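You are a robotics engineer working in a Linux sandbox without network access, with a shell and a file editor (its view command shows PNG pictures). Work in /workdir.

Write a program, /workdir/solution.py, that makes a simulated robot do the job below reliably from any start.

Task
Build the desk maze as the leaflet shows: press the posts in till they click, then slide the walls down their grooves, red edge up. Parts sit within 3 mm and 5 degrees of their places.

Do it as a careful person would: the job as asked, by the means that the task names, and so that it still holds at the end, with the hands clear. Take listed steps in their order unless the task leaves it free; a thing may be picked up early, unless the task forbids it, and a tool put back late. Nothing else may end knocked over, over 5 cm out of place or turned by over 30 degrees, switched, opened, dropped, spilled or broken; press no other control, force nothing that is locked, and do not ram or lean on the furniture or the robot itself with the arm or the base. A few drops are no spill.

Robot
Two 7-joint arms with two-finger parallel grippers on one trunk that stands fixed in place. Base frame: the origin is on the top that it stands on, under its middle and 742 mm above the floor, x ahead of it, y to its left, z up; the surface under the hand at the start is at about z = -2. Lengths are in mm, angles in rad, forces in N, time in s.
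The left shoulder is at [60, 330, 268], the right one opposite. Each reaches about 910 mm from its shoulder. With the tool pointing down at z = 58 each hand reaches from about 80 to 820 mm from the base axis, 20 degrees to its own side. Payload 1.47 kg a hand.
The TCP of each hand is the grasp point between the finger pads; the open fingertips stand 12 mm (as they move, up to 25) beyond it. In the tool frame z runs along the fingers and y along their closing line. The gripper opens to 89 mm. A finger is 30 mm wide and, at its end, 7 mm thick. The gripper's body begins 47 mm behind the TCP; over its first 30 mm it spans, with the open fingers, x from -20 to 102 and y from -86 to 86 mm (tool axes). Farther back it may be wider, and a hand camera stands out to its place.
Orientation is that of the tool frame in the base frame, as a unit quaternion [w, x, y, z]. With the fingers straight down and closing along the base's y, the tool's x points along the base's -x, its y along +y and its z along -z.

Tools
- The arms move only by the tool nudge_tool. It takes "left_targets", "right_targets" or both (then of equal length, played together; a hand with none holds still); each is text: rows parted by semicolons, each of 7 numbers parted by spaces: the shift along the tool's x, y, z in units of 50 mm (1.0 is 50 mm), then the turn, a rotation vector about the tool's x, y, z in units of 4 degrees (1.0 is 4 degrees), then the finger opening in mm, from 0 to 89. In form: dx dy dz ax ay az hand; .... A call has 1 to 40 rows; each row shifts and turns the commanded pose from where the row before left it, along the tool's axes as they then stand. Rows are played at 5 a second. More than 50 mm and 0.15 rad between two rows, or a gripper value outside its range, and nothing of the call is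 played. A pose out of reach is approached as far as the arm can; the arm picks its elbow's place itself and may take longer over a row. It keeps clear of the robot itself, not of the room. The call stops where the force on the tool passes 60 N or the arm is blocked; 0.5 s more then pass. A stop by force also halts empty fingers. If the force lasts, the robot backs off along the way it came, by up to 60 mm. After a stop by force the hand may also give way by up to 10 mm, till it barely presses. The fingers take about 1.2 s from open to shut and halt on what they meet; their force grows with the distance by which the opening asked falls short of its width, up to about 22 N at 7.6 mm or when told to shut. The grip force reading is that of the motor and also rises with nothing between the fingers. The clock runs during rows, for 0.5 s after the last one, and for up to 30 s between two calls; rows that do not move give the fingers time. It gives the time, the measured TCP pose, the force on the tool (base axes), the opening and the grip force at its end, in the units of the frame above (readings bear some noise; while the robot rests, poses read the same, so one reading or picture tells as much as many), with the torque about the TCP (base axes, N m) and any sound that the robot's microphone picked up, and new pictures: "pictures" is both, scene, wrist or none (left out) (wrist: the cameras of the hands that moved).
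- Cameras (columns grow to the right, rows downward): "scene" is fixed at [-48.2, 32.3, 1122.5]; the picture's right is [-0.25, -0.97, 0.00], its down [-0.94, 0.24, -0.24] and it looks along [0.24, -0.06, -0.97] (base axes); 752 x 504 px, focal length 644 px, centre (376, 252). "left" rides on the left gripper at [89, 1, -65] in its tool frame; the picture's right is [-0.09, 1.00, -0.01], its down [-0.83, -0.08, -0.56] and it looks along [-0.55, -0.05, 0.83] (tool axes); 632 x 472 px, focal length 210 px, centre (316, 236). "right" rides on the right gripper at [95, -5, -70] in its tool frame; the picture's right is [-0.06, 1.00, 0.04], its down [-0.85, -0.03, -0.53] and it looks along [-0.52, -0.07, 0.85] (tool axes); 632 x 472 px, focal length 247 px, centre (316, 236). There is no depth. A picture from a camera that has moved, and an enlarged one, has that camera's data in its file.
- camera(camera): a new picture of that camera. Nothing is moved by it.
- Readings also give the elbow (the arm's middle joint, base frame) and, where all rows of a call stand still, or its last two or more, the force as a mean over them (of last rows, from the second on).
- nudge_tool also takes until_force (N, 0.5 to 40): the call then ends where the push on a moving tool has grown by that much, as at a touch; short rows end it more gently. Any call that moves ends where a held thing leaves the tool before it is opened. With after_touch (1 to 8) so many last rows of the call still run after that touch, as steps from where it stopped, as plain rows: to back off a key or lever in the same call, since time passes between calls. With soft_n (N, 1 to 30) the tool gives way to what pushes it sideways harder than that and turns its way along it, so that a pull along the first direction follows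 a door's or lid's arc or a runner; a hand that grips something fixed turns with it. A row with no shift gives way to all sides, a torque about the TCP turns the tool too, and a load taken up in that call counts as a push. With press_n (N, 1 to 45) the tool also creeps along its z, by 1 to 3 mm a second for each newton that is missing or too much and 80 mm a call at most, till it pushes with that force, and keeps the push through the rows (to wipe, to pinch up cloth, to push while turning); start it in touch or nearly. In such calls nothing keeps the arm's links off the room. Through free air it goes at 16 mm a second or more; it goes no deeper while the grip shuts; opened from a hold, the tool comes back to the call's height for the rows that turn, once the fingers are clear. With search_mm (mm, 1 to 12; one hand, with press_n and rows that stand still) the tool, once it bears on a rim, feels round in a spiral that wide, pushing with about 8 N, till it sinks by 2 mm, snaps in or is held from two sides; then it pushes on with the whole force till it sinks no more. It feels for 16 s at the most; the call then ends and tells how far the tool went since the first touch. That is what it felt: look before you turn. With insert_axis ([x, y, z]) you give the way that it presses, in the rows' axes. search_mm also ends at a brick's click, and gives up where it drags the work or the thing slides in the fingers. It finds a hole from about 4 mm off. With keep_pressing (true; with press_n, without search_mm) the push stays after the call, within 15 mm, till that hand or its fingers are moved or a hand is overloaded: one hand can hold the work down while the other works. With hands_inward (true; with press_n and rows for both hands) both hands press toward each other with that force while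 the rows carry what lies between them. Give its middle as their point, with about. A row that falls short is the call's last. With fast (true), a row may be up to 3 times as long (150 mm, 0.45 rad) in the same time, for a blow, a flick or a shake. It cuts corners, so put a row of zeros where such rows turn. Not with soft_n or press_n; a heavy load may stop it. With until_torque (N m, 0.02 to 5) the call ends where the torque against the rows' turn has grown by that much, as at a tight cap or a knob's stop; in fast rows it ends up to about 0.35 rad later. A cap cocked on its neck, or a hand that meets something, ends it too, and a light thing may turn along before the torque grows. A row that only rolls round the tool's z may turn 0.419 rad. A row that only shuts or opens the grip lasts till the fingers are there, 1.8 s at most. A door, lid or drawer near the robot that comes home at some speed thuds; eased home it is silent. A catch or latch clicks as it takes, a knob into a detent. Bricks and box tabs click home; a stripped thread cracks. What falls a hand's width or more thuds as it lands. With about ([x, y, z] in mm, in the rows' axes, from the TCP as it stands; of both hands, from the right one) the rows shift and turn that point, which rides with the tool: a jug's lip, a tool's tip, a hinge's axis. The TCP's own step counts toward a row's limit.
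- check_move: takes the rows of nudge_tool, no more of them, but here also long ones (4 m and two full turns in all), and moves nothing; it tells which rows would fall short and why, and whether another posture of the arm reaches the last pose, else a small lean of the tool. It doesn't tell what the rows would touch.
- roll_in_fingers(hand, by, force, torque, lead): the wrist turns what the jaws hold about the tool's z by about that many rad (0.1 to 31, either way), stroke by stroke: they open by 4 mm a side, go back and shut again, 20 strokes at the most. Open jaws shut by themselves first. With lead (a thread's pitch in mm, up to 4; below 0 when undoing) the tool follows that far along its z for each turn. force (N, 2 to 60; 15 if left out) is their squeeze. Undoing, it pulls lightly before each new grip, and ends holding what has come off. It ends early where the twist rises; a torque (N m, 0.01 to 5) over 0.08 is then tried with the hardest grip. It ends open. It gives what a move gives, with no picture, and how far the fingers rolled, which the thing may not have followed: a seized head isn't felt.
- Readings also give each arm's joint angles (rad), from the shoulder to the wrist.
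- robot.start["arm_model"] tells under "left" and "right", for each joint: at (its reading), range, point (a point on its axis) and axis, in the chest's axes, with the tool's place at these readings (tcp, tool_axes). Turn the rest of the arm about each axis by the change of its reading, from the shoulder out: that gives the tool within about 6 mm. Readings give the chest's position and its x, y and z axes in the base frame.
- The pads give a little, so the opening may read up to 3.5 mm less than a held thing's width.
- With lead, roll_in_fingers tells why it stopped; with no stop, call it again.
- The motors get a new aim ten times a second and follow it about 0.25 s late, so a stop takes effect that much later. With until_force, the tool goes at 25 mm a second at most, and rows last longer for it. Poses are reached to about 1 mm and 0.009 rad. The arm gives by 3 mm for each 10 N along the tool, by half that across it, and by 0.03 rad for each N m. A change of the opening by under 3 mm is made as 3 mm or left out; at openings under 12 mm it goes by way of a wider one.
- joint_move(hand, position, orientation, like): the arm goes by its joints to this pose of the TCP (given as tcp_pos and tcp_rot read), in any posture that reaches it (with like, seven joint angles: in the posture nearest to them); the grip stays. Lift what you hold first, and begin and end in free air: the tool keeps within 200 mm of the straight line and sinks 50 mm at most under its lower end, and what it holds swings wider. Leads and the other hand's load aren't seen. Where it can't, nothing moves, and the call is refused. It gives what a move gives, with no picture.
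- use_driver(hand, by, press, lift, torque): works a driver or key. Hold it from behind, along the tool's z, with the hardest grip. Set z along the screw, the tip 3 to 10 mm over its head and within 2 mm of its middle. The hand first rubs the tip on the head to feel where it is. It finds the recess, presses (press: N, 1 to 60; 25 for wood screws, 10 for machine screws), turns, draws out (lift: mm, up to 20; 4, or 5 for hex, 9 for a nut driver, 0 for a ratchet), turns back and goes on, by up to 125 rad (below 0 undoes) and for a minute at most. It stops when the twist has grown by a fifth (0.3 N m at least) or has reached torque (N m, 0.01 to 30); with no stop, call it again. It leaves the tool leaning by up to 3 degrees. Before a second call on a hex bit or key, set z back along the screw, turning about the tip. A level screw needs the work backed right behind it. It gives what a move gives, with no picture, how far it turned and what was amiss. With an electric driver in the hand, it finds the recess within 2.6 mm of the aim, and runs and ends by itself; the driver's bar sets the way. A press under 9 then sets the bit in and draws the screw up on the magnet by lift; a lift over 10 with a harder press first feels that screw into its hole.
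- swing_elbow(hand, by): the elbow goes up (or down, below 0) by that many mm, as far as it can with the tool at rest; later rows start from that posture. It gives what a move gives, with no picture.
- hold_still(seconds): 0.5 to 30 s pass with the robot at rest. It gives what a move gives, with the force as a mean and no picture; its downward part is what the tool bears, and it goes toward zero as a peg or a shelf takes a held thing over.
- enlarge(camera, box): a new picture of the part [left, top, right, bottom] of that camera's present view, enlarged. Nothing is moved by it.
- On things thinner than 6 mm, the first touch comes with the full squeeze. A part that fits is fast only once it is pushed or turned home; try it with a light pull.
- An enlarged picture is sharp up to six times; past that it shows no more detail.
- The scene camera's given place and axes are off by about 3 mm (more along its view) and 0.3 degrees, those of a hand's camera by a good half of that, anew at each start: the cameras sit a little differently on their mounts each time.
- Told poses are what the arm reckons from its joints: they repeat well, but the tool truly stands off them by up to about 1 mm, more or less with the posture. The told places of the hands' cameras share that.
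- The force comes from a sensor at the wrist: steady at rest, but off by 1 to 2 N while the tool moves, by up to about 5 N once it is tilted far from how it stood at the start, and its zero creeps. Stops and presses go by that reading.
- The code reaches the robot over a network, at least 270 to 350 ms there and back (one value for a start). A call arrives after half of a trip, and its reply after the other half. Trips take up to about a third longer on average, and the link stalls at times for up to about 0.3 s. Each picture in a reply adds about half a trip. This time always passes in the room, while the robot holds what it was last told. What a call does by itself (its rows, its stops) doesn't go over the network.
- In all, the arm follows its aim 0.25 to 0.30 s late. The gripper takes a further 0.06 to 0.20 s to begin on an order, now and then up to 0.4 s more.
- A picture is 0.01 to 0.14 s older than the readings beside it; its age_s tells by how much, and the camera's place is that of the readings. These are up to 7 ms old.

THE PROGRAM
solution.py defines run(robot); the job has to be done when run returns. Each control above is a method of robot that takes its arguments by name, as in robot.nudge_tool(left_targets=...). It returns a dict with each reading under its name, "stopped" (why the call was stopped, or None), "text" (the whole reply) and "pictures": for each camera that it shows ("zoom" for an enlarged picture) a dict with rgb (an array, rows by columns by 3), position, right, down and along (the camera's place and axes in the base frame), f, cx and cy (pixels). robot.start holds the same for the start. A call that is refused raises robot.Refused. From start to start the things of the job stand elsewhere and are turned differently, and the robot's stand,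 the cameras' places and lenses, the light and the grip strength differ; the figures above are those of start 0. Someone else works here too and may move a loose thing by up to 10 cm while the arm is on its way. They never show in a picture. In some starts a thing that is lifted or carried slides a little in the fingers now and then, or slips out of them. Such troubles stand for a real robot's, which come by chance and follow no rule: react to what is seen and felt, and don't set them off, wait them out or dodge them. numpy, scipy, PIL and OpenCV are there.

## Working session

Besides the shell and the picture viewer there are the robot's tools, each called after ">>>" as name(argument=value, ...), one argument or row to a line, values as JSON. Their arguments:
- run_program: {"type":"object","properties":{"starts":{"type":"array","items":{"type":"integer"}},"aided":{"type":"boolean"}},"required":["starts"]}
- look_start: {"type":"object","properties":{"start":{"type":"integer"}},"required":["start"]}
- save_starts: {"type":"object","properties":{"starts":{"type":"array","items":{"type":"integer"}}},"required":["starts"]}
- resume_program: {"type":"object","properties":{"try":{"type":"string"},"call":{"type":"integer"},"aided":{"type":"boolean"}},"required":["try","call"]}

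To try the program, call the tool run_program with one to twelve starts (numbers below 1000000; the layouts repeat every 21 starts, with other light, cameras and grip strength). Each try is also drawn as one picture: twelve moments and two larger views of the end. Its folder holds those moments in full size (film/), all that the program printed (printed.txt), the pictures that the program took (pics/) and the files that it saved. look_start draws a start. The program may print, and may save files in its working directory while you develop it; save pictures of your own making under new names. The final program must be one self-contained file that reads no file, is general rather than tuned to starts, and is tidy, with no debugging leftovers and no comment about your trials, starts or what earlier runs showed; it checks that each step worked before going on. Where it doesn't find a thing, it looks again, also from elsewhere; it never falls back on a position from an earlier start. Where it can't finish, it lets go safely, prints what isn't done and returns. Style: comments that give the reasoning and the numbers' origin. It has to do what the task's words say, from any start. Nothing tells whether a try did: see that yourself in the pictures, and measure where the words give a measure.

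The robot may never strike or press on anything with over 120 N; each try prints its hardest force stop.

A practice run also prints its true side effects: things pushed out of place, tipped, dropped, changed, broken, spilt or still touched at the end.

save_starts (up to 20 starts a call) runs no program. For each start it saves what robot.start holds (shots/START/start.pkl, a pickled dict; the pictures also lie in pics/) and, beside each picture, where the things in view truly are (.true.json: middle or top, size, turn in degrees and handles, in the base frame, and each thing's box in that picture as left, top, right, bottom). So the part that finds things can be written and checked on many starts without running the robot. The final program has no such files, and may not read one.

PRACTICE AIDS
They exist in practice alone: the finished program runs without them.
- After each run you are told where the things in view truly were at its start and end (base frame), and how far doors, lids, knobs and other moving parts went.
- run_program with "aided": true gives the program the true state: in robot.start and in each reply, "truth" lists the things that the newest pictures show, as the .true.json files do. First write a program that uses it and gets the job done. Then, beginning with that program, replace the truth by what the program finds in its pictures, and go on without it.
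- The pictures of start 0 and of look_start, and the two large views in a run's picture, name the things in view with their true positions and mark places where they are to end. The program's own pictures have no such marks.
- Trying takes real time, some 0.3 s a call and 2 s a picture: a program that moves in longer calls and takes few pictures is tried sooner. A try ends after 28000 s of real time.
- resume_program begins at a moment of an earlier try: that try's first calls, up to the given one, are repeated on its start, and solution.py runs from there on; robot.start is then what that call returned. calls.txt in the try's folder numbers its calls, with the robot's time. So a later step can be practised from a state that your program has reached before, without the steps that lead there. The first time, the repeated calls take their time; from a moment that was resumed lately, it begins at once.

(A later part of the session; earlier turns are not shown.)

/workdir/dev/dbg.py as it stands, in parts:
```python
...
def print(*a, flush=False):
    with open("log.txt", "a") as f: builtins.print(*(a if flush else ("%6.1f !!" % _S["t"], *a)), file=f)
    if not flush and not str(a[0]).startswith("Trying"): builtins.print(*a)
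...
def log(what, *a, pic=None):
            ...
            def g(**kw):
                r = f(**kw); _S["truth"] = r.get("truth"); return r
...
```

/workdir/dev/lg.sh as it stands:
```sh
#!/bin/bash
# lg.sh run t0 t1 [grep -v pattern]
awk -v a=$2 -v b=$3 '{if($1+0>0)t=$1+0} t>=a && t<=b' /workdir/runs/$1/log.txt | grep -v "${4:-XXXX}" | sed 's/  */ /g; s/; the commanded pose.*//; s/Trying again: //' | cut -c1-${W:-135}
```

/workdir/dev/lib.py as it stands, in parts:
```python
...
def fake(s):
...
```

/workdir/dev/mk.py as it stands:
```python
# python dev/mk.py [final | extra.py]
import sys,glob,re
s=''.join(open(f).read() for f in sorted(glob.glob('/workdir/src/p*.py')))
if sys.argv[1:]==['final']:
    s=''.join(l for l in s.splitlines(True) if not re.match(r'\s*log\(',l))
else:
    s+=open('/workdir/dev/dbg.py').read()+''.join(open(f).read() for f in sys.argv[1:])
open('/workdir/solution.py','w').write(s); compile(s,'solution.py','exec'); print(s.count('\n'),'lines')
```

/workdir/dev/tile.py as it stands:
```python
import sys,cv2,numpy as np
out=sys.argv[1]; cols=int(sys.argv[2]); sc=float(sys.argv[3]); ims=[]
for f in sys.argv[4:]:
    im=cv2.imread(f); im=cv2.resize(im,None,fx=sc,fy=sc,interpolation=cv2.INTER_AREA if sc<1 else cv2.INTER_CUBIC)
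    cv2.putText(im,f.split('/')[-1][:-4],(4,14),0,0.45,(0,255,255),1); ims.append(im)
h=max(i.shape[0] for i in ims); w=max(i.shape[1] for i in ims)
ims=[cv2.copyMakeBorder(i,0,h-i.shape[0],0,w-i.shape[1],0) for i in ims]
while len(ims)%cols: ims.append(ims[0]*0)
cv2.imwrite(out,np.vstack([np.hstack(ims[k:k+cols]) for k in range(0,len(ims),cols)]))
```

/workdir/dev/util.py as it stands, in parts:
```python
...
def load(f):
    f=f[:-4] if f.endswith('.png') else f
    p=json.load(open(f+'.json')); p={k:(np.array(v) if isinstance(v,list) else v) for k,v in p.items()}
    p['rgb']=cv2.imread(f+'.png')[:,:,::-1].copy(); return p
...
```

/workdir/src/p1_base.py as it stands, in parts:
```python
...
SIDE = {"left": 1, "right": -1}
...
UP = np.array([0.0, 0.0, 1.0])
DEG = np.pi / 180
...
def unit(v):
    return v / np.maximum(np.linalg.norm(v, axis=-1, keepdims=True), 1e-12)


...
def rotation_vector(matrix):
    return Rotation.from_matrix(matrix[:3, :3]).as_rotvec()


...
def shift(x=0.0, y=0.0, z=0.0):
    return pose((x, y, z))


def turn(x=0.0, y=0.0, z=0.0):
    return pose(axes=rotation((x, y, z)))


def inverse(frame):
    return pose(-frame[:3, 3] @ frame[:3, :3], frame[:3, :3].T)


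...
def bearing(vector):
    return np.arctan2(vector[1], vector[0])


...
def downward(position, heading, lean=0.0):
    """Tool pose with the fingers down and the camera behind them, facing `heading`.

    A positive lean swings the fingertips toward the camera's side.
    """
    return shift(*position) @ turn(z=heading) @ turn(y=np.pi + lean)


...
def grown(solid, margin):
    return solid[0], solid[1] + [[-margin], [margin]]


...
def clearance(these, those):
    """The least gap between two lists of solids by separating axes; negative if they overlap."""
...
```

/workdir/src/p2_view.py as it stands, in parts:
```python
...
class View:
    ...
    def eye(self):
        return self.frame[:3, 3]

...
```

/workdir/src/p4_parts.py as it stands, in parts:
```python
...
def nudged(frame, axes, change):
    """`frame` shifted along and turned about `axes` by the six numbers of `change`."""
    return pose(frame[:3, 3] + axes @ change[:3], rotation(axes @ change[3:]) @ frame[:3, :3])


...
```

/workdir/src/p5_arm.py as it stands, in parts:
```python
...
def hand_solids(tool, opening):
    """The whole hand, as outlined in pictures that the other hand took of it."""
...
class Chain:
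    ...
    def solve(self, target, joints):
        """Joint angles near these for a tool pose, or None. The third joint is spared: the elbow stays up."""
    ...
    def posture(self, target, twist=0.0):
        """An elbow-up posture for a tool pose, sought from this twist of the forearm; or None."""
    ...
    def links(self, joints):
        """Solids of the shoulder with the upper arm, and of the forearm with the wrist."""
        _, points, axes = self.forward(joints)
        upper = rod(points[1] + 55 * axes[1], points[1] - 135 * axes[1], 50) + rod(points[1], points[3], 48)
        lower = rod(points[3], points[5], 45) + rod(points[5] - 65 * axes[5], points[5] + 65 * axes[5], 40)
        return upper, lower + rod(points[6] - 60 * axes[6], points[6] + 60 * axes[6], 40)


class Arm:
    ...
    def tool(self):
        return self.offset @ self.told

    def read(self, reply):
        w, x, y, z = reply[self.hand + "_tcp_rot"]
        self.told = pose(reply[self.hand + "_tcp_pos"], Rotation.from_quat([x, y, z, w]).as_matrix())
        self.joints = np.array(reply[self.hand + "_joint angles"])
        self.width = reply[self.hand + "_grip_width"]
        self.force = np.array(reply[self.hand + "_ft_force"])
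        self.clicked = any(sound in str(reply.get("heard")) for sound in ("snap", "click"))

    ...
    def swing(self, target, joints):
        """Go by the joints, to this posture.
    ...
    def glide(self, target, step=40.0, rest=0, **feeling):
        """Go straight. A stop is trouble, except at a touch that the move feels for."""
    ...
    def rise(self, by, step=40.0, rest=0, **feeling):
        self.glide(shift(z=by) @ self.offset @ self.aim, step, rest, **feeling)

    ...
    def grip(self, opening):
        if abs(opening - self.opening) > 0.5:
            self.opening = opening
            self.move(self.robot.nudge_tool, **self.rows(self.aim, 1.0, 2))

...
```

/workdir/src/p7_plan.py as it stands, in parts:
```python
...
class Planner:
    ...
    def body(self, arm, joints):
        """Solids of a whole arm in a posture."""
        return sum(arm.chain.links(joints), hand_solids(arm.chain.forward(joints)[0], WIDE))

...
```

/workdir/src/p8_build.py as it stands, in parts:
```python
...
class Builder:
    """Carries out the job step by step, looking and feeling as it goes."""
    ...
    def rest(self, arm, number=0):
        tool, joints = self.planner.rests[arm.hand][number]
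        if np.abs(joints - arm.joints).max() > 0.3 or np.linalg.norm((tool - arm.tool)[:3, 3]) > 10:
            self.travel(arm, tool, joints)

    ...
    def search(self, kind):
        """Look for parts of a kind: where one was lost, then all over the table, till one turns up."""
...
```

```bash
cd /workdir/dev; R=../runs/016_start; python tile.py ../view/a.png 2 0.85 ${R}48/d062.jpg ${R}51/d053.jpg ${R}51/d054.jpg ${R}51/d055.jpg; grep -h " settled" $R*/log.txt | tr -d '[]' | python -c "
import sys,numpy as np
a=np.array([[float(x) for x in l.split()[2:8]] for l in sys.stdin]); e=np.hypot(a[:,0],a[:,1]); print(len(e),np.percentile(e,[25,50,75,90,100]).round(2))"; grep -h " pressed" $R*/log.txt | awk '{print $3,$4,$8,$9,$10}' | tr '\n' ';' | sed 's/\.00//g' | cut -c1-1500
```

```text
47 [0.2  0.47 0.69 0.92 1.11]
15 False [-0.30 0.30 1];28 True [-2.40 6.20 25.0];15 False [-0.20 -0.60 0.30];28 True [-1.30 5.70 22.8];15 False [0 -0.10 0.90];28 True [-6.40 3.50 25.1];15 False [-0.40 -0.50 0.60];28 False [-4.30 -6.20 23.8];40 True [-2.50 -4.10 30.3];15 False [0.10 -0.10 -0.20];28 True [-1.30 -1.30 -0.70];15 False [0.40 0.10 -0.80];28 True [-0.50 -0.70 -0.80];15 False [-0.10 0.60 0.80];28 False [-4.50 4.30 21.4];40 True [-6.90 5.20 34.7];15 False [-0.20 -0.30 1.30];28 True [-0.80 -1.60 1.50];15 False [-0.20 0.80 1.20];28 True [-0.40 2.10 1.40];15 False [0.20 0.90 0.50];28 True [-1.40 2.20 0.80];15 False [0.20 -0.70 1.30];28 True [-4.60 -6.80 25.7];15 True [-2 -1.70 2];15 True [-0.20 0.60 0.40];15 True [0.10 0.20 1];15 True [-1.90 -3.60 13.9];15 True [0.90 -0.20 0.50];15 True [-0.10 -0.70 0.60];15 True [-2.60 -1.90 11.2];15 True [0.20 -0.30 1.50];15 False [-0.10 0.10 0.60];28 True [-1.90 0.70 2];15 True [0.60 -0.60 0.40];15 False [-0.20 -5.10 10.9];28 True [-3.60 -11.4 28.3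];15 True [-0.90 0.70 0.50];15 False [1 -0.60 0.90];28 True [-1.50 -4.70 19.5];15 False [-0.50 0.30 1.40];28 True [-6.30 6.40 23.9];15 False [-2.10 -3.40 11.8];28 True [-5.60 -9.50 27.5];15 False [-0.20 0.10 1.10];28 True [-0.80 0.30 0.20];15 False [-0.90 -1.10 1.40];28 False [-5.30 -5.90 24.7];15 True [0.50 0.50 -0.10];15 True [0.10 0.40 0];15 True [-0.20 0.20 0.40];15 True [-0.10 0.20 0.60];15 True [0.80 -0.50 0.50];15 True [0 -0.40 0.90];15 True [-3 -3.20 11.8];15 True [-1.30 -2.20 12.6];
```

View /workdir/view/a.png

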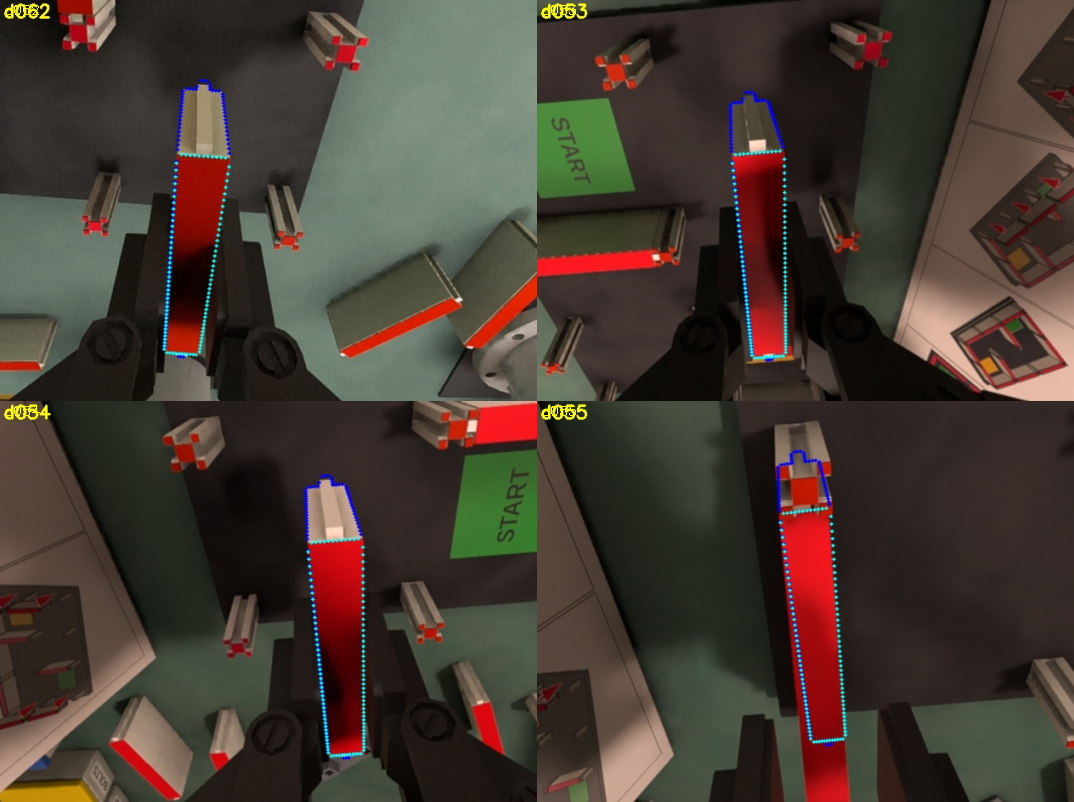

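```bash
cd /workdir/dev; cat > e6.py <<'E'

def run(robot):
    import pickle
    b=Builder(robot); rec=[]
    for a in b.arms.values():
        if a.tool[2,3]<290: a.rise(300-a.tool[2,3])
        b.rest(a)
    def go(a,goal,tag,trim=np.zeros(6),step=4.0,**k):
        a.glide(nudged(goal,np.eye(3),trim),step=step,**k); rec.append((tag,a.hand,goal,a.aim,a.told,a.joints,a.force))
        return np.r_[(goal-a.tool)[:3,3],rotation_vector(goal@inverse(a.tool))]
    for h,a in b.arms.items():
        for x,y,hd in ((450,120,0),(280,-60,1.6),(380,-150,3.1),(330,40,-1.5)):
            T=downward((x,y,120),hd); q=a.chain.posture(shift(z=60)@T)
            if q is None: continue
            a.swing(shift(z=60)@T,q); go(a,shift(30,30,30)@T,'new',step=20); go(a,shift(z=10)@T,'over',step=15)
            e=go(a,T,'down'); e=go(a,T,'still'); trim=np.zeros(6)
            for k in range(6):
                e[2]=0; trim=trim+e; e=go(a,T,'trim',trim)
            go(a,T,'still',trim)
            for z in (-2,-5,-20): go(a,shift(z=z)@T,'in',trim,step=3.0,until_force=4.0)
        a.rise(100); b.rest(a)
    pickle.dump(rec,open('rec.pkl','wb'))
E
python mk.py e6.py
```

```text
1851 lines
```

>>> run_program(
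  starts=[51],
  aided=true,
)

```text
start 51: the program ran to its end; ended at 184 s after 130 calls; force stops 0; side effects: none; picture: runs/017_start51/film.png
truly, at the start (base frame, mm): short wall middle [264.0, 288.0, 13.0], turned -64.0 degrees; short wall middle [448.0, -185.0, 13.0], turned -11.0 degrees; short wall middle [168.0, 298.0, 13.0], turned -9.0 degrees; short wall middle [421.0, -295.0, 13.0], turned 3.0 degrees; short wall middle [529.0, 329.0, 13.0], turned -72.0 degrees; short wall middle [152.0, -272.0, 13.0], turned 97.0 degrees; short wall middle [350.0, 492.0, 13.0], turned -153.0 degrees; short wall middle [124.0, -51.0, 13.0], turned 97.0 degrees; short wall middle [402.0, 273.0, 13.0], turned 101.0 degrees; short wall middle [421.0, -250.0, 13.0], turned 6.0 degrees; short wall middle [466.0, 347.0, 13.0], turned -82.0 degrees; short wall middle [534.0, -129.0, 13.0], turned -84.0 degrees; grooved post middle [458.0, 250.0, 0.0], turned 149.0 degrees; grooved post middle [200.0, 451.0, 0.0], turned 131.0 degrees; grooved post middle [146.0, 194.0, 0.0], turned 15.0 degrees; grooved post middle [528.0, -227.0, 0.0], turned -129.0 degrees
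truly, at the end (base frame, mm): short wall middle [264.0, 288.0, 13.0], turned -64.0 degrees; short wall middle [448.0, -185.0, 13.0], turned -11.0 degrees; short wall middle [168.0, 298.0, 13.0], turned -9.0 degrees; short wall middle [421.0, -295.0, 13.0], turned 3.0 degrees; short wall middle [529.0, 329.0, 13.0], turned -72.0 degrees; short wall middle [152.0, -272.0, 13.0], turned 97.0 degrees; short wall middle [350.0, 492.0, 13.0], turned -153.0 degrees; short wall middle [124.0, -51.0, 13.0], turned 97.0 degrees; short wall middle [402.0, 273.0, 13.0], turned 101.0 degrees; short wall middle [421.0, -250.0, 13.0], turned 6.0 degrees; short wall middle [466.0, 347.0, 13.0], turned -82.0 degrees; short wall middle [534.0, -129.0, 13.0], turned -84.0 degrees; grooved post middle [458.0, 250.0, 0.0], turned 149.0 degrees; grooved post middle [200.0, 451.0, 0.0], turned 131.0 degrees; grooved post middle [157.0, 390.0, 0.0], turned 178.0 degrees; grooved post middle [146.0, 194.0, 0.0], turned 15.0 degrees
```

```bash
cd /workdir/dev; cat > t11.py <<'E'
exec(open('lib.py').read())
R=pickle.load(open(sorted(glob.glob('../runs/*/rec.pkl'))[-1],'rb')); n=0
for tag,h,goal,aim,told,q,F in R:
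    if tag=='new': print('\n',h,goal[:2,3].round(),end=' '); n+=1; continue
    r=unit(np.r_[goal[:2,3]-(60,330*SIDE[h]),0]); A=np.array([r,np.cross(UP,r),UP])
    e=A@(told-goal)[:3,3]; print(tag[0]+'%.1f,%.1f'%tuple(e[:2]),end=' ')
print(); n=0
for tag,h,goal,aim,told,q,F in R[:14]:
    r=unit(np.r_[goal[:2,3]-(60,330*SIDE[h]),0]); A=np.array([r,np.cross(UP,r),UP])
    print(tag,A@(aim-goal)[:3,3],A@(told-aim)[:3,3],A@rotation_vector(told@inverse(goal))/DEG,(q*1000).round().astype(int))
E
python t11.py
```

```text
 left [480. 150.] o-0.2,-0.0 d0.1,-0.0 s0.2,0.0 t0.1,-0.2 t0.2,-0.2 t-0.6,0.8 t0.3,-0.1 t0.3,-0.1 t-0.9,-0.7 s-0.8,-0.6 i-0.6,-0.3 i-0.6,-0.6 i-0.7,0.1 
 left [310. -30.] o-0.1,-0.3 d0.1,-0.3 s0.1,-0.2 t-0.1,-0.0 t0.4,0.0 t-0.2,-0.1 t0.3,-0.1 t-0.3,0.3 t0.1,0.0 s-0.0,0.1 i0.0,0.4 i-0.1,0.2 i-0.2,0.5 
 left [ 410. -120.] o0.4,0.1 d0.2,-0.0 s0.2,-0.0 t0.2,-0.0 t0.2,-0.1 t-0.8,-0.2 t-0.0,0.5 t0.7,0.1 t-0.8,-0.3 s-0.7,-0.2 i-0.8,-0.2 i-0.7,-0.1 i-0.5,-0.2 
 left [360.  70.] o-0.1,0.1 d0.2,0.2 s0.2,0.2 t0.2,0.2 t-0.5,-0.9 t0.3,0.0 t-0.1,-0.1 t0.0,-0.1 t-0.1,-0.1 s-0.1,-0.1 i-0.2,0.6 i-0.2,0.8 i0.5,0.5 
 right [480. 150.] o-0.5,-0.5 d-0.1,0.1 s-0.0,-0.1 t-0.0,-0.1 t0.1,-0.2 t-0.0,-0.1 t-0.5,0.6 t0.4,-0.2 t0.3,-0.0 s0.4,-0.0 i0.0,0.1 i0.3,-0.0 i0.1,0.3 
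 right [310. -30.] o-0.3,0.2 d0.1,-0.1 s0.0,0.0 t0.0,0.0 t0.1,-0.0 t0.0,0.1 t0.1,0.1 t0.1,0.1 t-0.7,-0.7 s-0.6,-0.6 i-0.9,-0.7 i-0.6,-0.6 i-0.4,-0.7 
 right [ 410. -120.] o-0.4,-0.1 d-0.3,0.3 s-0.3,0.3 t-0.3,0.3 t0.8,-0.2 t-0.5,-0.7 t-0.1,0.3 t-0.1,-0.0 t-0.2,0.0 s-0.2,0.0 i0.0,0.1 i0.6,0.0 i0.3,-0.1 
 right [360.  70.] o-0.1,-0.3 d0.3,-0.5 s0.4,-0.5 t-0.1,0.3 t-0.2,0.3 t0.4,-0.4 t-0.5,0.4 t0.0,-0.7 t0.4,0.9 s0.5,0.9 i0.3,0.8 i-0.0,1.1 i0.1,0.5 
new [0. 0. 0.] [-0.62  0.17  0.  ] [-0.24  0.27 -0.11] [  435    58   -31  2211     7   878 -2745]
over [0. 0. 0.] [-0.22 -0.01 -0.2 ] [-0.11  0.2  -0.23] [  480    49    12  2286     2   810 -2651]
down [0. 0. 0.] [ 0.14 -0.04 -0.1 ] [-0.11  0.2  -0.11] [  478    68    14  2295     2   780 -2653]
still [0. 0. 0.] [0.22 0.01 0.2 ] [-0.21  0.15 -0.11] [  480    68    14  2295     2   780 -2653]
trim [-0.22 -0.01  0.  ] [ 0.32 -0.17  0.1 ] [ 0.06 -0.36 -0.23] [  480    63    14  2304    -3   770 -2648]
trim [-0.32  0.17  0.  ] [ 0.55 -0.39  0.1 ] [0.29 0.42 0.46] [  482    70    14  2292    -9   785 -2632]
trim [-0.55  0.39  0.  ] [-0.01  0.45 -0.1 ] [ 0.06 -0.36 -0.23] [  478    63    14  2306    -3   770 -2649]
trim [ 0.01 -0.45  0.  ] [ 0.26  0.37 -0.1 ] [-0.21  0.15 -0.11] [  478    68    14  2297     2   780 -2653]
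trim [-0.26 -0.37  0.  ] [ 0.53  0.28 -0.1 ] [-0.21  0.15  0.34] [  478    68    14  2297     2   780 -2644]
trim [-0.53 -0.28  0.  ] [-0.35 -0.41 -0.2 ] [ 0.06 -0.36 -0.23] [  480    61    16  2307    -3   768 -2646]
still [-0.53 -0.28  0.  ] [-0.3  -0.28 -0.2 ] [ 0.06 -0.36 -0.23] [  480    61    16  2307    -3   768 -2646]
in [-0.53 -0.28  0.  ] [-0.09 -0.05 -0.4 ] [ 0.06 -0.36 -0.11] [  480    66    16  2309    -3   761 -2646]
in [-0.53 -0.28  0.  ] [-0.03 -0.36  0.5 ] [ 0.06 -0.36 -0.23] [  480    70    16  2311    -3   756 -2646]
in [-0.53 -0.28  0.  ] [-0.19  0.35 -0.4 ] [ 0.16 -0.3  -0.23] [  478   103    17  2325    -5   710 -2646]
```

```bash
cd /workdir/dev; grep "^ 334.5   " ../runs/016_start50/log.txt | cut -c140-; python - <<'E'
import glob,re,numpy as np
for d in sorted(glob.glob('../runs/016*')):
    out=[]
    for l in open(d+'/log.txt'):
        w=l.replace('[',' ').replace(']',' ').split()
        if len(w)<3: continue
        if w[1]=='socket': s=1 if w[3]=='left' else -1; r=np.array([.7,-.7*s]); out.append('|'+w[3][0])
        if w[1]=='touched': out.append('t%.1f,z%.1f'%(r@np.array(w[2:4],float),float(w[4])))
        if w[1]=='pressed' and w[3]=='True': out.append('p%.1f,z%.1f'%(r@np.array(w[4:6],float),float(w[6])))
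        if w[1]=='sits' and w[2]=='post': out.append('s%.1f'%(r@np.array(w[3:5],float)))
    print(d[-2:],' '.join(out[:20]))
    for k in ('examine wall','inspect wall 1.40','sits wall'):
        a=np.array([re.search(r'true \[(.*?)\]',l).group(1).split() for l in open(d+'/log.txt') if k in l and 'true' in l],float)
        if len(a): print('   ',k,np.median(a,0),np.median(np.abs(a),0))
E
./lg.sh 016_start47 470 478; ./lg.sh 016_start47 680 685;./lg.sh 016_start47 858 865; ./lg.sh 016_start47 1012 1019;./lg.sh 016_start47 1517 1545
```

```text
the stop); the commande heard=snap F=[-1.0, -3.1, 2.1] w=11.8
46 |l t0.3,z1.3 p0.2,z0.1 s-0.3 |l t-0.6,z1.0 p-0.2,z-0.2 s-0.5 |l t0.2,z1.4 p0.6,z0.2 s0.2 |r t0.0,z1.1 p1.1,z-11.1 s-0.3 |r t0.3,z1.3 p-0.1,z0.1 s-0.0
47 |r t0.2,z1.3 p-0.5,z-0.1 s-0.3 |l t0.0,z1.4 p-0.1,z0.1 s-0.1 |l t0.2,z1.1 p-0.4,z0.1 s-0.6 |r t0.3,z1.6 p0.2,z0.2 s-0.4 |r t0.8,z5.7 p-8.4,z-0.1 s-0.9
48 |r t-0.0,z1.3 p-0.3,z0.1 s-0.3 |l t0.3,z1.2 p0.0,z0.0 s-0.2 |r t0.7,z5.9 s0.0 |r t0.8,z1.3 p0.2,z0.2 s0.2 |r t-0.2,z1.1 p-0.1,z0.0 s0.0 |r
    examine wall [-0.2  0.3 -0.1] [0.3 0.3 0.1]
    inspect wall 1.40 [-0.75  0.2   0.35] [0.75 0.25 0.4 ]
    sits wall [-0.45  0.25  0.1 ] [0.45 0.5  0.1 ]
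49 |l t-0.7,z1.4 p-1.4,z0.1 s-1.6 |r t-0.1,z1.4 p-0.1,z0.3 s-0.3 |r t0.0,z1.1 p-0.1,z-0.2 s-0.4 |l t0.3,z1.2 p-0.6,z0.0 s-0.1 |r t0.5,z1.2 p0.0,z-0.1 s-0.2
50 |l t0.4,z1.2 p0.4,z0.2 s0.1 |r t0.0,z6.2
51 |l t0.6,z1.2 p0.2,z-0.1 s-0.4 |l t-0.1,z1.2 p0.2,z-0.0 s-0.2 |l t0.6,z0.9 p0.1,z0.1 s-0.3 |l t0.1,z1.2 p0.0,z-0.1 s-0.6 |r t0.3,z1.2 p0.4,z-0.1 s-0.5
    examine wall [0.1  0.05 0.1 ] [0.75 0.55 0.15]
    inspect wall 1.40 [-1.05  0.15 -0.25] [1.05 0.3  0.35]
    sits wall [0.5  0.55 6.8 ] [0.8 0.8 6.8]
 471.1 felt 0.15 
 471.1 refit [-0.20 -0.28 0.14] [-0.00 0.12 0.01] 0.82 true [0.40 -0.40 0.50] d045
 471.1 !! the socket is not to be seen
 680.4 felt 0.23 
 680.4 refit [0.02 0.27 0.22] [-0.01 0.16 0.02] 0.90 true [92.8 74.0 6.60] d066
 680.4 !! the socket is not to be seen
 685.0 .. [333.0, 107.0, 134.4] stopped in row 6 (left hand): the held thing left the tool
 685.0 !! stopped in row 6 (left hand): the held thing left the tool
 861.5 inspect post 1.40 [0.73 0.26 -0.17] [0.00 0.26 0.01] 0.91 true [1.90 -0.50 0.00] d069
 864.9 felt 14.27 
 864.9 !! the peg does not touch the board where it should
1014.3 felt -0.57 
1014.3 refit [0.66 0.52 -0.58] [0.01 0.00 -0.00] 0.87 true [-93.2 -16.8 9.30] d083
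1014.3 !! the socket is not to be seen
1018.4 .. [332.3, -3.1, 130.3] stopped in row 5 (left hand): the held thing left the tool
1018.4 !! stopped in row 5 (left hand): the held thing left the tool
1528.9 examine post [6.29 -218.2 0.05] [1.78 -1.10 0.07] (0.83,0.25) true [-0.20 1.40 -0.00] d114
1528.9 take right 4.93 (False,0,0.00,-12,6.00) 0 
1540.0 gripped 0.59 11.20 11.47 [0.18 0.01 1.22] 
1544.5 !! the right arm finds no way
```

```bash
cd /workdir/dev; for s in 46 48 49; do grep -h -B1 "no way\|cannot get\|fell short" ../runs/016_start$s/log.txt | grep "fetch\|take\|>>" | sed 's/  */ /g; s/\.00//g' | cut -c1-140 | awk '!s[$4 $5 $8]++' | head -7; echo; done; grep fetch ../runs/016_start47/log.txt | tail -1; grep -h fetch ../runs/016_start46/log.txt | awk '$1>390 && $1<990 && !s[$1]++' | sed 's/  */ /g; s/\.00//g' | cut -c1-130
```

```text
 387.5 fetch post [138.2 -413.3 6.16] 0.34 right 8.84 (True,0,-0.26,0,6) 0 [-2.15 -1.96 0.97 2.90 0.79 2.20 -1.21] 
 >> right hand out of reach, approached as far as the arm can: row 1 (row 1: the arm would meet the robot's body; short by 30.0 mm and 0.0 r
 706.1 fetch post [116.1 232.8 6.18] 2 left 9.07 (False,1,-0.26,15,6) 0 [2.54 -1.96 -0.98 2.86 -0.83 2.25 1.06] 
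 767.8 take left 15.18 (False,1,-0.44,0,3) 0 
1131.1 fetch post [145.3 -410.4 6.16] 0.36 right 16.53 (False,1,-0.14,15,6) 0 [-0.31 -0.47 -0.03 2.79 2.99 -0.92 2.38] 
1354.9 fetch post [-27.0 -290.8 6.16] 0.15 right 5.99 (False,0,-0.14,-19,6) 0 [1.50 -0.92 0.84 2.84 -2.58 -1.16 1.80] 

 528.8 fetch post [184.5 -351.9 4.20] 0.67 right 5.21 (False,0,0,-15,6) 0 [-0.77 -0.63 0.29 2.85 -2.93 -0.91 -1.54] 

 744.5 fetch post [199.1 405.1 2.27] 2 left 5.39 (False,0,0.14,-19,6) 0 [-0.65 -0.50 0.03 2.77 -2.99 -0.76 2.35] 
 997.0 fetch post [130.9 279.6 2.17] 0.08 left 13.93 (False,0,-0.44,-12,3) 0 [1.58 -0.24 -0.11 2.78 2.90 -1.02 2.87] 
1154.9 fetch post [122.6 385.3 2.17] 0.08 left 8.44 (False,0,-0.26,-15,6) 0 [-0.15 -0.38 -0.07 2.79 2.99 -0.98 2.86] 
1154.9 fetch post [-24.2 340.2 2.17] 0.09 left 15.31 (False,1,-0.44,0,3) 0 [-1.37 -1.96 -1.05 2.87 -0.72 2.35 1.08] 

1516.5 fetch post [4.51 -217.1 -0.03] 0.53 right 7.18 (False,1,0.00,15,6.00) 0 [1.61 -0.52 0.25 2.80 -2.98 -0.85 -2.99] 
 395.9 fetch post [138.2 -413.3 6.16] 0.34 right 10.49 (False,1,0.44,-12,3) 0 [-1.74 -0.28 -0.02 2.79 -2.83 -1.01 0.46] 
 412.0 fetch post [138.2 -413.3 6.16] 0.34 right 11.64 (True,0,-0.26,0,3) 0 [-2.15 -1.96 0.97 2.90 0.79 2.20 -1.21] 
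 570.1 fetch post [73.8 52.2 6.16] 0.22 left 9.57 (True,0,-0.26,0,6) 0 [1.38 -0.73 -0.01 2.97 0.29 0.75 2.05] 
 625.4 fetch post [387.3 308.5 6.16] 2 left 0.66 (False,0,0,-15,6) 0 [0.11 -0.35 0 2.66 0 0.83 -1.46] 
 684.0 fetch post [108.2 242.8 6.16] 0.19 left 5.53 (False,0,-0.14,-15,6) 0 [2.37 -0.90 -0.85 2.84 2.57 -1.17 -1.95] 
 706.1 fetch post [116.1 232.8 6.18] 2 left 9.07 (False,1,-0.26,15,6) 0 [2.54 -1.96 -0.98 2.86 -0.83 2.25 1.06] 
 767.8 fetch post [115.9 233.0 6.23] 2 left 16.41 (False,1,-0.14,15,6) 0 [2.22 -0.61 -0.75 2.77 2.71 -1.04 -2.66] 
 840.3 fetch post [387.3 308.5 6.16] 2 left 0.66 (False,0,0,-15,6) 0 [0.11 -0.35 0 2.66 0 0.83 -1.46] 
 935.2 fetch post [441.9 269.5 27.5] 2 left 0.77 (False,0,0,0,6) 0 [0.16 -0.15 0 2.48 0 0.81 -1.41] 
 979.9 fetch post [434.7 226.6 6.16] 0.12 left 6.84 (False,0,0.14,15,6) 0 [0.16 -0.09 -0 2.41 0.17 0.88 -2.04] 
```

```bash
cd /workdir/dev; cat > e7.py <<'E'

def run(robot):
    import pickle
    b=Builder(robot); rec=[]; rng=np.random.default_rng(0)
    for a in b.arms.values():
        if a.tool[2,3]<290: a.rise(300-a.tool[2,3])
        b.rest(a)
    a=b.arms['right']; o=b.arms['left']; a.grip(30)
    def row(A,B): 
        D=inverse(A)@B; return ' '.join('%.5f'%x for x in (*(D[:3,3]/50),*(rotation_vector(D)/(4*DEG)),30))
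    for name,c,az0,daz,n,rest in (('own',(60,-330),0,2.0,260,0),('mast',(0,0),-0.4,1.2,130,1),('other',(60,330),-0.9,1.2,110,1),('other',(60,330),-0.6,1.4,110,2)):
        b.rest(o,rest)
        for k in range(n):
            if k%10==0:
                az=az0+rng.uniform(-daz,daz); u=np.array([np.cos(az),np.sin(az),0]); p=np.r_[c,0]+u*(340 if name=='own' else 260)
                if np.hypot(p[0]-60,p[1]+330)<300: p=np.array([300.,-130,0])
                if np.hypot(p[0],p[1])<200: p=np.array([260.,p[1],0])
                hd=bearing(p-(60,-330,0))+rng.uniform(-2.5,2.5); S=downward(p+UP*220,hd); q=a.chain.posture(S)
                try: a.swing(S,q)
                except Exception as e: pass
            d=rng.uniform(-1.0,1.0)+az; lean=rng.uniform(0,0.7); z=rng.choice([25,130])
            R=turn(*(lean*np.cross(UP,[np.cos(d),np.sin(d),0])))@downward((0,0,0),hd+rng.uniform(-.3,.3))
            A=shift(*(p+UP*z))@R; B=shift(*(np.r_[c,z]+u*30))@R
            try: r=robot.check_move(right_targets=row(a.aim,A)+'; '+'; '.join([row(A,shift(*(B-A)[:3,3]/36)@A)]*36))
            except robot.Refused as e: r={'text':'REF '+str(e)}
            rec.append((name,A,B,a.joints,o.joints,r['text']))
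    pickle.dump(rec,open('rec.pkl','wb')); builtins.print(rec[0][-1][:900], list(r))
E
python mk.py e7.py
```

```text
1856 lines
```

>>> run_program(
  starts=[51],
  aided=true,
)

```text
start 51: the program ran to its end; ended at 425 s after 676 calls; force stops 0; side effects: none; picture: runs/018_start51/film.png
truly, at the start (base frame, mm): short wall middle [264.0, 288.0, 13.0], turned -64.0 degrees; short wall middle [448.0, -185.0, 13.0], turned -11.0 degrees; short wall middle [168.0, 298.0, 13.0], turned -9.0 degrees; short wall middle [421.0, -295.0, 13.0], turned 3.0 degrees; short wall middle [529.0, 329.0, 13.0], turned -72.0 degrees; short wall middle [152.0, -272.0, 13.0], turned 97.0 degrees; short wall middle [350.0, 492.0, 13.0], turned -153.0 degrees; short wall middle [124.0, -51.0, 13.0], turned 97.0 degrees; short wall middle [402.0, 273.0, 13.0], turned 101.0 degrees; short wall middle [421.0, -250.0, 13.0], turned 6.0 degrees; short wall middle [466.0, 347.0, 13.0], turned -82.0 degrees; short wall middle [534.0, -129.0, 13.0], turned -84.0 degrees; grooved post middle [458.0, 250.0, 0.0], turned 149.0 degrees; grooved post middle [200.0, 451.0, 0.0], turned 131.0 degrees; grooved post middle [146.0, 194.0, 0.0], turned 15.0 degrees; grooved post middle [528.0, -227.0, 0.0], turned -129.0 degrees
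truly, at the end (base frame, mm): short wall middle [264.0, 288.0, 13.0], turned -64.0 degrees; short wall middle [448.0, -185.0, 13.0], turned -11.0 degrees; short wall middle [168.0, 298.0, 13.0], turned -9.0 degrees; short wall middle [421.0, -295.0, 13.0], turned 3.0 degrees; short wall middle [529.0, 329.0, 13.0], turned -72.0 degrees; short wall middle [152.0, -272.0, 13.0], turned 97.0 degrees; short wall middle [350.0, 492.0, 13.0], turned -153.0 degrees; short wall middle [124.0, -51.0, 13.0], turned 97.0 degrees; short wall middle [402.0, 273.0, 13.0], turned 101.0 degrees; short wall middle [421.0, -250.0, 13.0], turned 6.0 degrees; short wall middle [466.0, 347.0, 13.0], turned -82.0 degrees; short wall middle [534.0, -129.0, 13.0], turned -84.0 degrees; grooved post middle [458.0, 250.0, 0.0], turned 149.0 degrees; grooved post middle [200.0, 451.0, 0.0], turned 131.0 degrees; grooved post middle [146.0, 194.0, 0.0], turned 15.0 degrees; grooved post middle [355.0, -443.0, 0.0], turned -80.0 degrees
right hand would fall short: row 21, 22, 23, 24, 25, 26, 27, 28, 29, 30, 31, 32, 33, 34, 35, 36, 37 (row 21: joint 4 at its end (1 is at the shoulder); short by 9.0 mm and 0.0 rad; no clear posture reaches the last pose from here) ['stopped', 'text', 'right hand would fall short', 'truth', 'pictures']
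```

```bash
cd /workdir/dev; cat > t12.py <<'E'
exec(open('lib.py').read())
import re
R=pickle.load(open('../runs/018_start51/rec.pkl','rb')); d,pl=fake(24); a=pl.arms['right']; c=a.chain; print(c.low,c.high); c.high=c.high+0.06
G=collections.defaultdict(list)
for name,A,B,q,qo,t in R:
    m=re.search(r'\(row (\d+): (.*?);? ?short by ([\d.]+) mm',t)
    if not m: G[name,t[:40]].append(None); continue
    k=int(m[1]); why=m[2][:36]
    if k<=1: G[name,'row1 '+why].append(None); continue
    w=(B-A)[:3,3]; T=shift(*(w*(k-1)/36-unit(w)*min(float(m[3]),np.linalg.norm(w)/36)))@A; qq=c.solve(A,q); qq=None if qq is None else c.solve(T,qq)
    if qq is None: G[name,'noik '+why].append(None); continue
    up,lo=c.links(qq); H=hand_solids(T,30); g=lambda S:[grown(s,60) for s in S]; ob=pl.body(pl.arms['left'],qo)
    G[name,why].append([qq[3],qq[2],qq[1],clearance(H,g(up))+60,clearance(H,g(d.stand[-8:]))+60,clearance(H+lo,g(d.stand[:9]))+60,clearance(H+lo,g(d.stand[9:17]))+60,clearance(H+lo,g(ob))+60,np.linalg.norm(T[:2,3]-B[:2,3])+30,np.arccos(-T[2,2])/DEG,T[2,3]])
print('j4 j3 j2 | upper owncol mast othercol otherarm | r lean z')
np.set_printoptions(precision=1)
for k,v in sorted(G.items()):
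    print(k,len(v))
    if v[0] is not None:
        for p in (5,50,95): print('    ',' '.join('%.2f'%x if i<3 else '%.0f'%x for i,x in enumerate(np.percentile(v,p,axis=0))))
pickle.dump(dict(G),open('/tmp/G.pkl','wb'))
E
python t12.py
```

```text
[-2.99 -1.96 -2.99  0.01 -2.99 -1.6  -2.99] [2.99 2.   2.99 3.1  2.99 3.05 2.99]
j4 j3 j2 | upper owncol mast othercol otherarm | r lean z
('mast', 'joint 4, 7 at its end (1 is at the s') 1
     3.16 -0.05 -0.88 66 51 63 90 90 205 33 130
     3.16 -0.05 -0.88 66 51 63 90 90 205 33 130
     3.16 -0.05 -0.88 66 51 63 90 90 205 33 130
('mast', 'noik joint 2, 4 at its end (1 is at the s') 1
('mast', 'noik joint 4 at its end (1 is at the shou') 2
('mast', "noik the arm would meet the robot's body") 2
('mast', 'the arm would meet the other arm') 1
     2.02 0.04 0.24 90 90 6 75 -12 113 30 130
     2.02 0.04 0.24 90 90 6 75 -12 113 30 130
     2.02 0.04 0.24 90 90 6 75 -12 113 30 130
('mast', "the arm would meet the robot's body") 123
     2.22 0.00 -0.86 63 56 -38 90 34 39 2 25
     2.72 0.07 -0.14 90 90 -15 90 90 74 19 130
     3.05 1.13 0.37 90 90 -1 90 90 101 37 130
('other', 'joint 1 at its end (1 is at the shou') 1
     2.28 -0.82 0.23 90 90 32 44 19 174 29 130
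     2.28 -0.82 0.23 90 90 32 44 19 174 29 130
     2.28 -0.82 0.23 90 90 32 44 19 174 29 130
('other', 'noik the arm would meet the other arm') 2
('other', 'row1 the arm is stretched') 35
('other', 'row1 the arm would meet the other arm') 4
('other', 'the arm would meet the other arm') 129
     1.29 -0.13 0.18 90 90 16 -2 -37 109 2 25
     2.03 0.06 0.45 90 90 64 40 -20 170 13 130
     2.27 0.22 0.80 90 90 90 60 15 213 35 130
('other', "the arm would meet the robot's body") 49
     1.27 -0.18 0.49 90 90 -58 -15 -32 100 14 25
     2.03 0.06 0.63 90 90 51 4 3 119 30 25
     2.27 0.65 0.98 90 90 90 43 51 175 40 25
('own', 'joint 4 at its end (1 is at the shou') 13
     3.15 -1.36 -1.23 18 -3 46 90 90 104 2 25
     3.16 -0.15 -0.51 50 16 90 90 90 133 20 25
     3.16 0.57 -0.46 62 41 90 90 90 171 27 25
('own', 'noik joint 4 at its end (1 is at the shou') 6
('own', 'noik joint 4, 7 at its end (1 is at the s') 4
('own', "noik the arm would meet the robot's body") 10
('own', "the arm would meet the robot's body") 227
     2.88 -1.20 -1.42 -14 -11 49 90 90 99 2 25
     3.06 -0.01 -0.83 21 6 90 90 90 119 23 130
     3.16 1.08 -0.20 79 30 90 90 90 165 39 130
```

```bash
cd /workdir/dev; python - <<'E'
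import pickle,numpy as np
G=pickle.load(open('/tmp/G.pkl','rb')); v=np.array(G['own',"the arm would meet the robot's body"])
np.set_printoptions(precision=1,suppress=True,linewidth=150)
for z in (25,130):
    w=v[np.abs(v[:,10]-z)<3]; print(z,len(w),'min clearance',np.percentile(w[:,3:5].min(1),[5,25,50,75,90,97,100]))
    for a,b in ((0,10),(10,20),(20,30),(30,41)):
        u=w[(w[:,9]>=a)&(w[:,9]<b)]; print('  lean',a,len(u),'r',np.percentile(u[:,8],[5,50,95]),'j4',np.median(u[:,0]).round(2),'upper',np.median(u[:,3]).round(),'col',np.median(u[:,4]).round())
E
```

```text
25 106 min clearance [-10.5  -2.    6.4  16.6  21.9  29.3  57.2]
  lean 0 13 r [147.1 167.8 178.3] j4 3.16 upper 24.0 col 36.0
  lean 10 22 r [115.9 134.8 161.8] j4 3.16 upper 25.0 col 16.0
  lean 20 33 r [ 96.9 119.1 141.3] j4 3.11 upper 65.0 col 5.0
  lean 30 38 r [ 98.2 107.5 130.3] j4 3.01 upper 69.0 col 1.0
130 121 min clearance [-21.   -9.8   2.4   7.4  11.8  13.8  16.7]
  lean 0 29 r [116.1 132.7 165.2] j4 3.14 upper -1.0 col 5.0
  lean 10 31 r [108.2 122.1 148.2] j4 3.06 upper 7.0 col 5.0
  lean 20 33 r [ 97.8 107.5 130.9] j4 3.0 upper 18.0 col 6.0
  lean 30 28 r [ 96.3 104.9 127.8] j4 2.89 upper 17.0 col 6.0
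```

```bash
cd /workdir/dev; grep -h "examine" ../runs/016_start49/log.txt | awk '$1>880' | sed 's/  */ /g' | awk '{print $1,$4,$5,$10,$NF}' | tr '\n' ';'; echo; grep -h "examine" ../runs/016_start46/log.txt | sed 's/  */ /g' | awk '{print $1,$4,$5,$10,$NF}' | tr '\n' ';'
```

```text
889.5 [456.4 -204.5 (0.34,0.33) d070;898.4 [249.8 386.9 (0.05,0.00) d071;904.8 [525.2 -104.6 (0.13,0.04) d072;913.3 [380.3 506.5 (0.28,0.08) d073;916.5 [303.4 490.4 (0.08,0.08) d074;923.7 [365.2 490.3 (0.16,0.00) d075;939.0 [371.4 -265.6 (0.26,0.18) d076;947.1 [251.0 482.6 (0.12,0.12) d077;950.6 [203.4 610.0 (0.07,0.00) d078;968.8 [524.6 -217.1 (0.28,0.17) d079;975.5 [516.7 -234.5 (0.30,0.12) d080;979.2 [406.5 -256.1 (0.16,0.09) d081;988.1 [543.4 416.2 (0.27,0.10) d082;997.0 [449.7 -242.6 (0.15,0.12) d083;1135.1 [694.5 -226.1 (0.28,0.00) d084;1154.9 [240.3 468.7 (0.17,0.00) d085;1535.3 [346.9 507.6 (0.14,0.06) d086;1627.7 [456.4 -204.6 (0.37,0.36) d087;1692.3 [460.3 -200.9 (0.38,0.36) d088;1761.2 [460.5 -201.0 (0.40,0.35) d089;1827.7 [460.1 -201.2 (0.39,0.38) d090;1892.8 [460.3 -201.2 (0.38,0.34) d091;1968.0 [456.8 -204.7 (0.40,0.37) d092;2032.7 [459.6 -201.7 (0.41,0.34) d093;2053.3 [456.5 -204.3 (0.37,0.33) d094;2070.7 [456.5 -204.7 (0.36,0.30) d095;2078.2 [459.5 -201.6 (0.37,0.35) d096;2150.6 [460.2 -201.0 (0.42,0.38) d097;2217.1 [456.7 -204.6 (0.37,0.35) d098;
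100.2 [429.6 -385.1 (0.85,0.26) d001;169.1 [484.7 -428.9 (0.90,0.46) d006;250.2 [269.4 -274.8 (0.67,0.23) d011;329.7 [445.0 241.7 (0.91,0.41) d016;495.3 [236.9 266.0 (0.94,0.37) d021;596.1 [77.2 57.7 (0.81,0.37) d028;628.1 [387.5 309.2 (0.88,0.25) d029;706.1 [116.1 232.8 (0.90,0.37) d034;767.8 [115.9 233.0 (0.94,0.44) d035;800.0 [115.9 232.9 (0.94,0.42) d036;846.4 [387.4 308.6 (0.87,0.25) d037;944.4 [442.0 270.2 (1.00) d047;995.2 [437.1 224.1 (0.06,0.00) d051;1017.1 [341.0 -409.6 (0.10,0.07) d052;1173.5 [308.4 59.6 (0.25,0.10) d053;1190.2 [524.7 -480.2 (0.00,0.00) d054;1210.6 [-36.2 -340.7 (0.11,0.00) d055;1354.9 [22.5 125.7 (0.00,0.00) d056;1505.6 [300.9 -426.8 (0.09,0.03) d057;1567.8 [-28.8 -295.8 (0.03,0.00) d058;1842.1 [308.3 59.6 (0.24,0.16) d059;1869.5 [-36.3 -336.6 (0.11,0.05) d060;1893.6 [296.5 -423.7 (0.11,0.04) d061;1917.0 [539.4 -478.2 (0.13,0.13) d062;1938.5 [319.1 -790.3 (0.08,0.07) d063;2215.7 [308.4 59.6 (0.25,0.11) d064;2254.4 [-25.3 -320.4 (0.06,0.00) d065;2392.2 [296.3 -414.5 (0.10,0.09) d066;2424.9 [295.6 -401.9 (0.14,0.05) d067;2459.4 [249.9 -424.2 (0.17,0.10) d068;2491.9 [343.5 -386.8 (0.18,0.06) d069;2527.0 [348.7 -383.7 (0.11,0.00) d070;2686.8 [286.4 -785.6 (0.00,0.00) d071;2719.8 [524.5 -480.4 (0.00,0.00) d072;2887.3 [375.3 380.7 (0.24,0.00) d073;3180.6 [308.5 59.8 (0.26,0.11) d074;3218.5 [351.5 -799.7 (0.00,0.00) d075;3253.0 [296.5 -415.5 (0.09,0.05) d076;3285.4 [340.5 -404.0 (0.11,0.09) d077;
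```

```bash
cd /workdir/dev; R=../runs/016_start; python tile.py ../view/a.png 3 0.6 ${R}49/d070.jpg ${R}49/d088.jpg ${R}46/d028.jpg ${R}46/d034.jpg ${R}46/d053.jpg $(ls ${R}51/pics/*right.png | tail -1)
```

```text
(no output)
```

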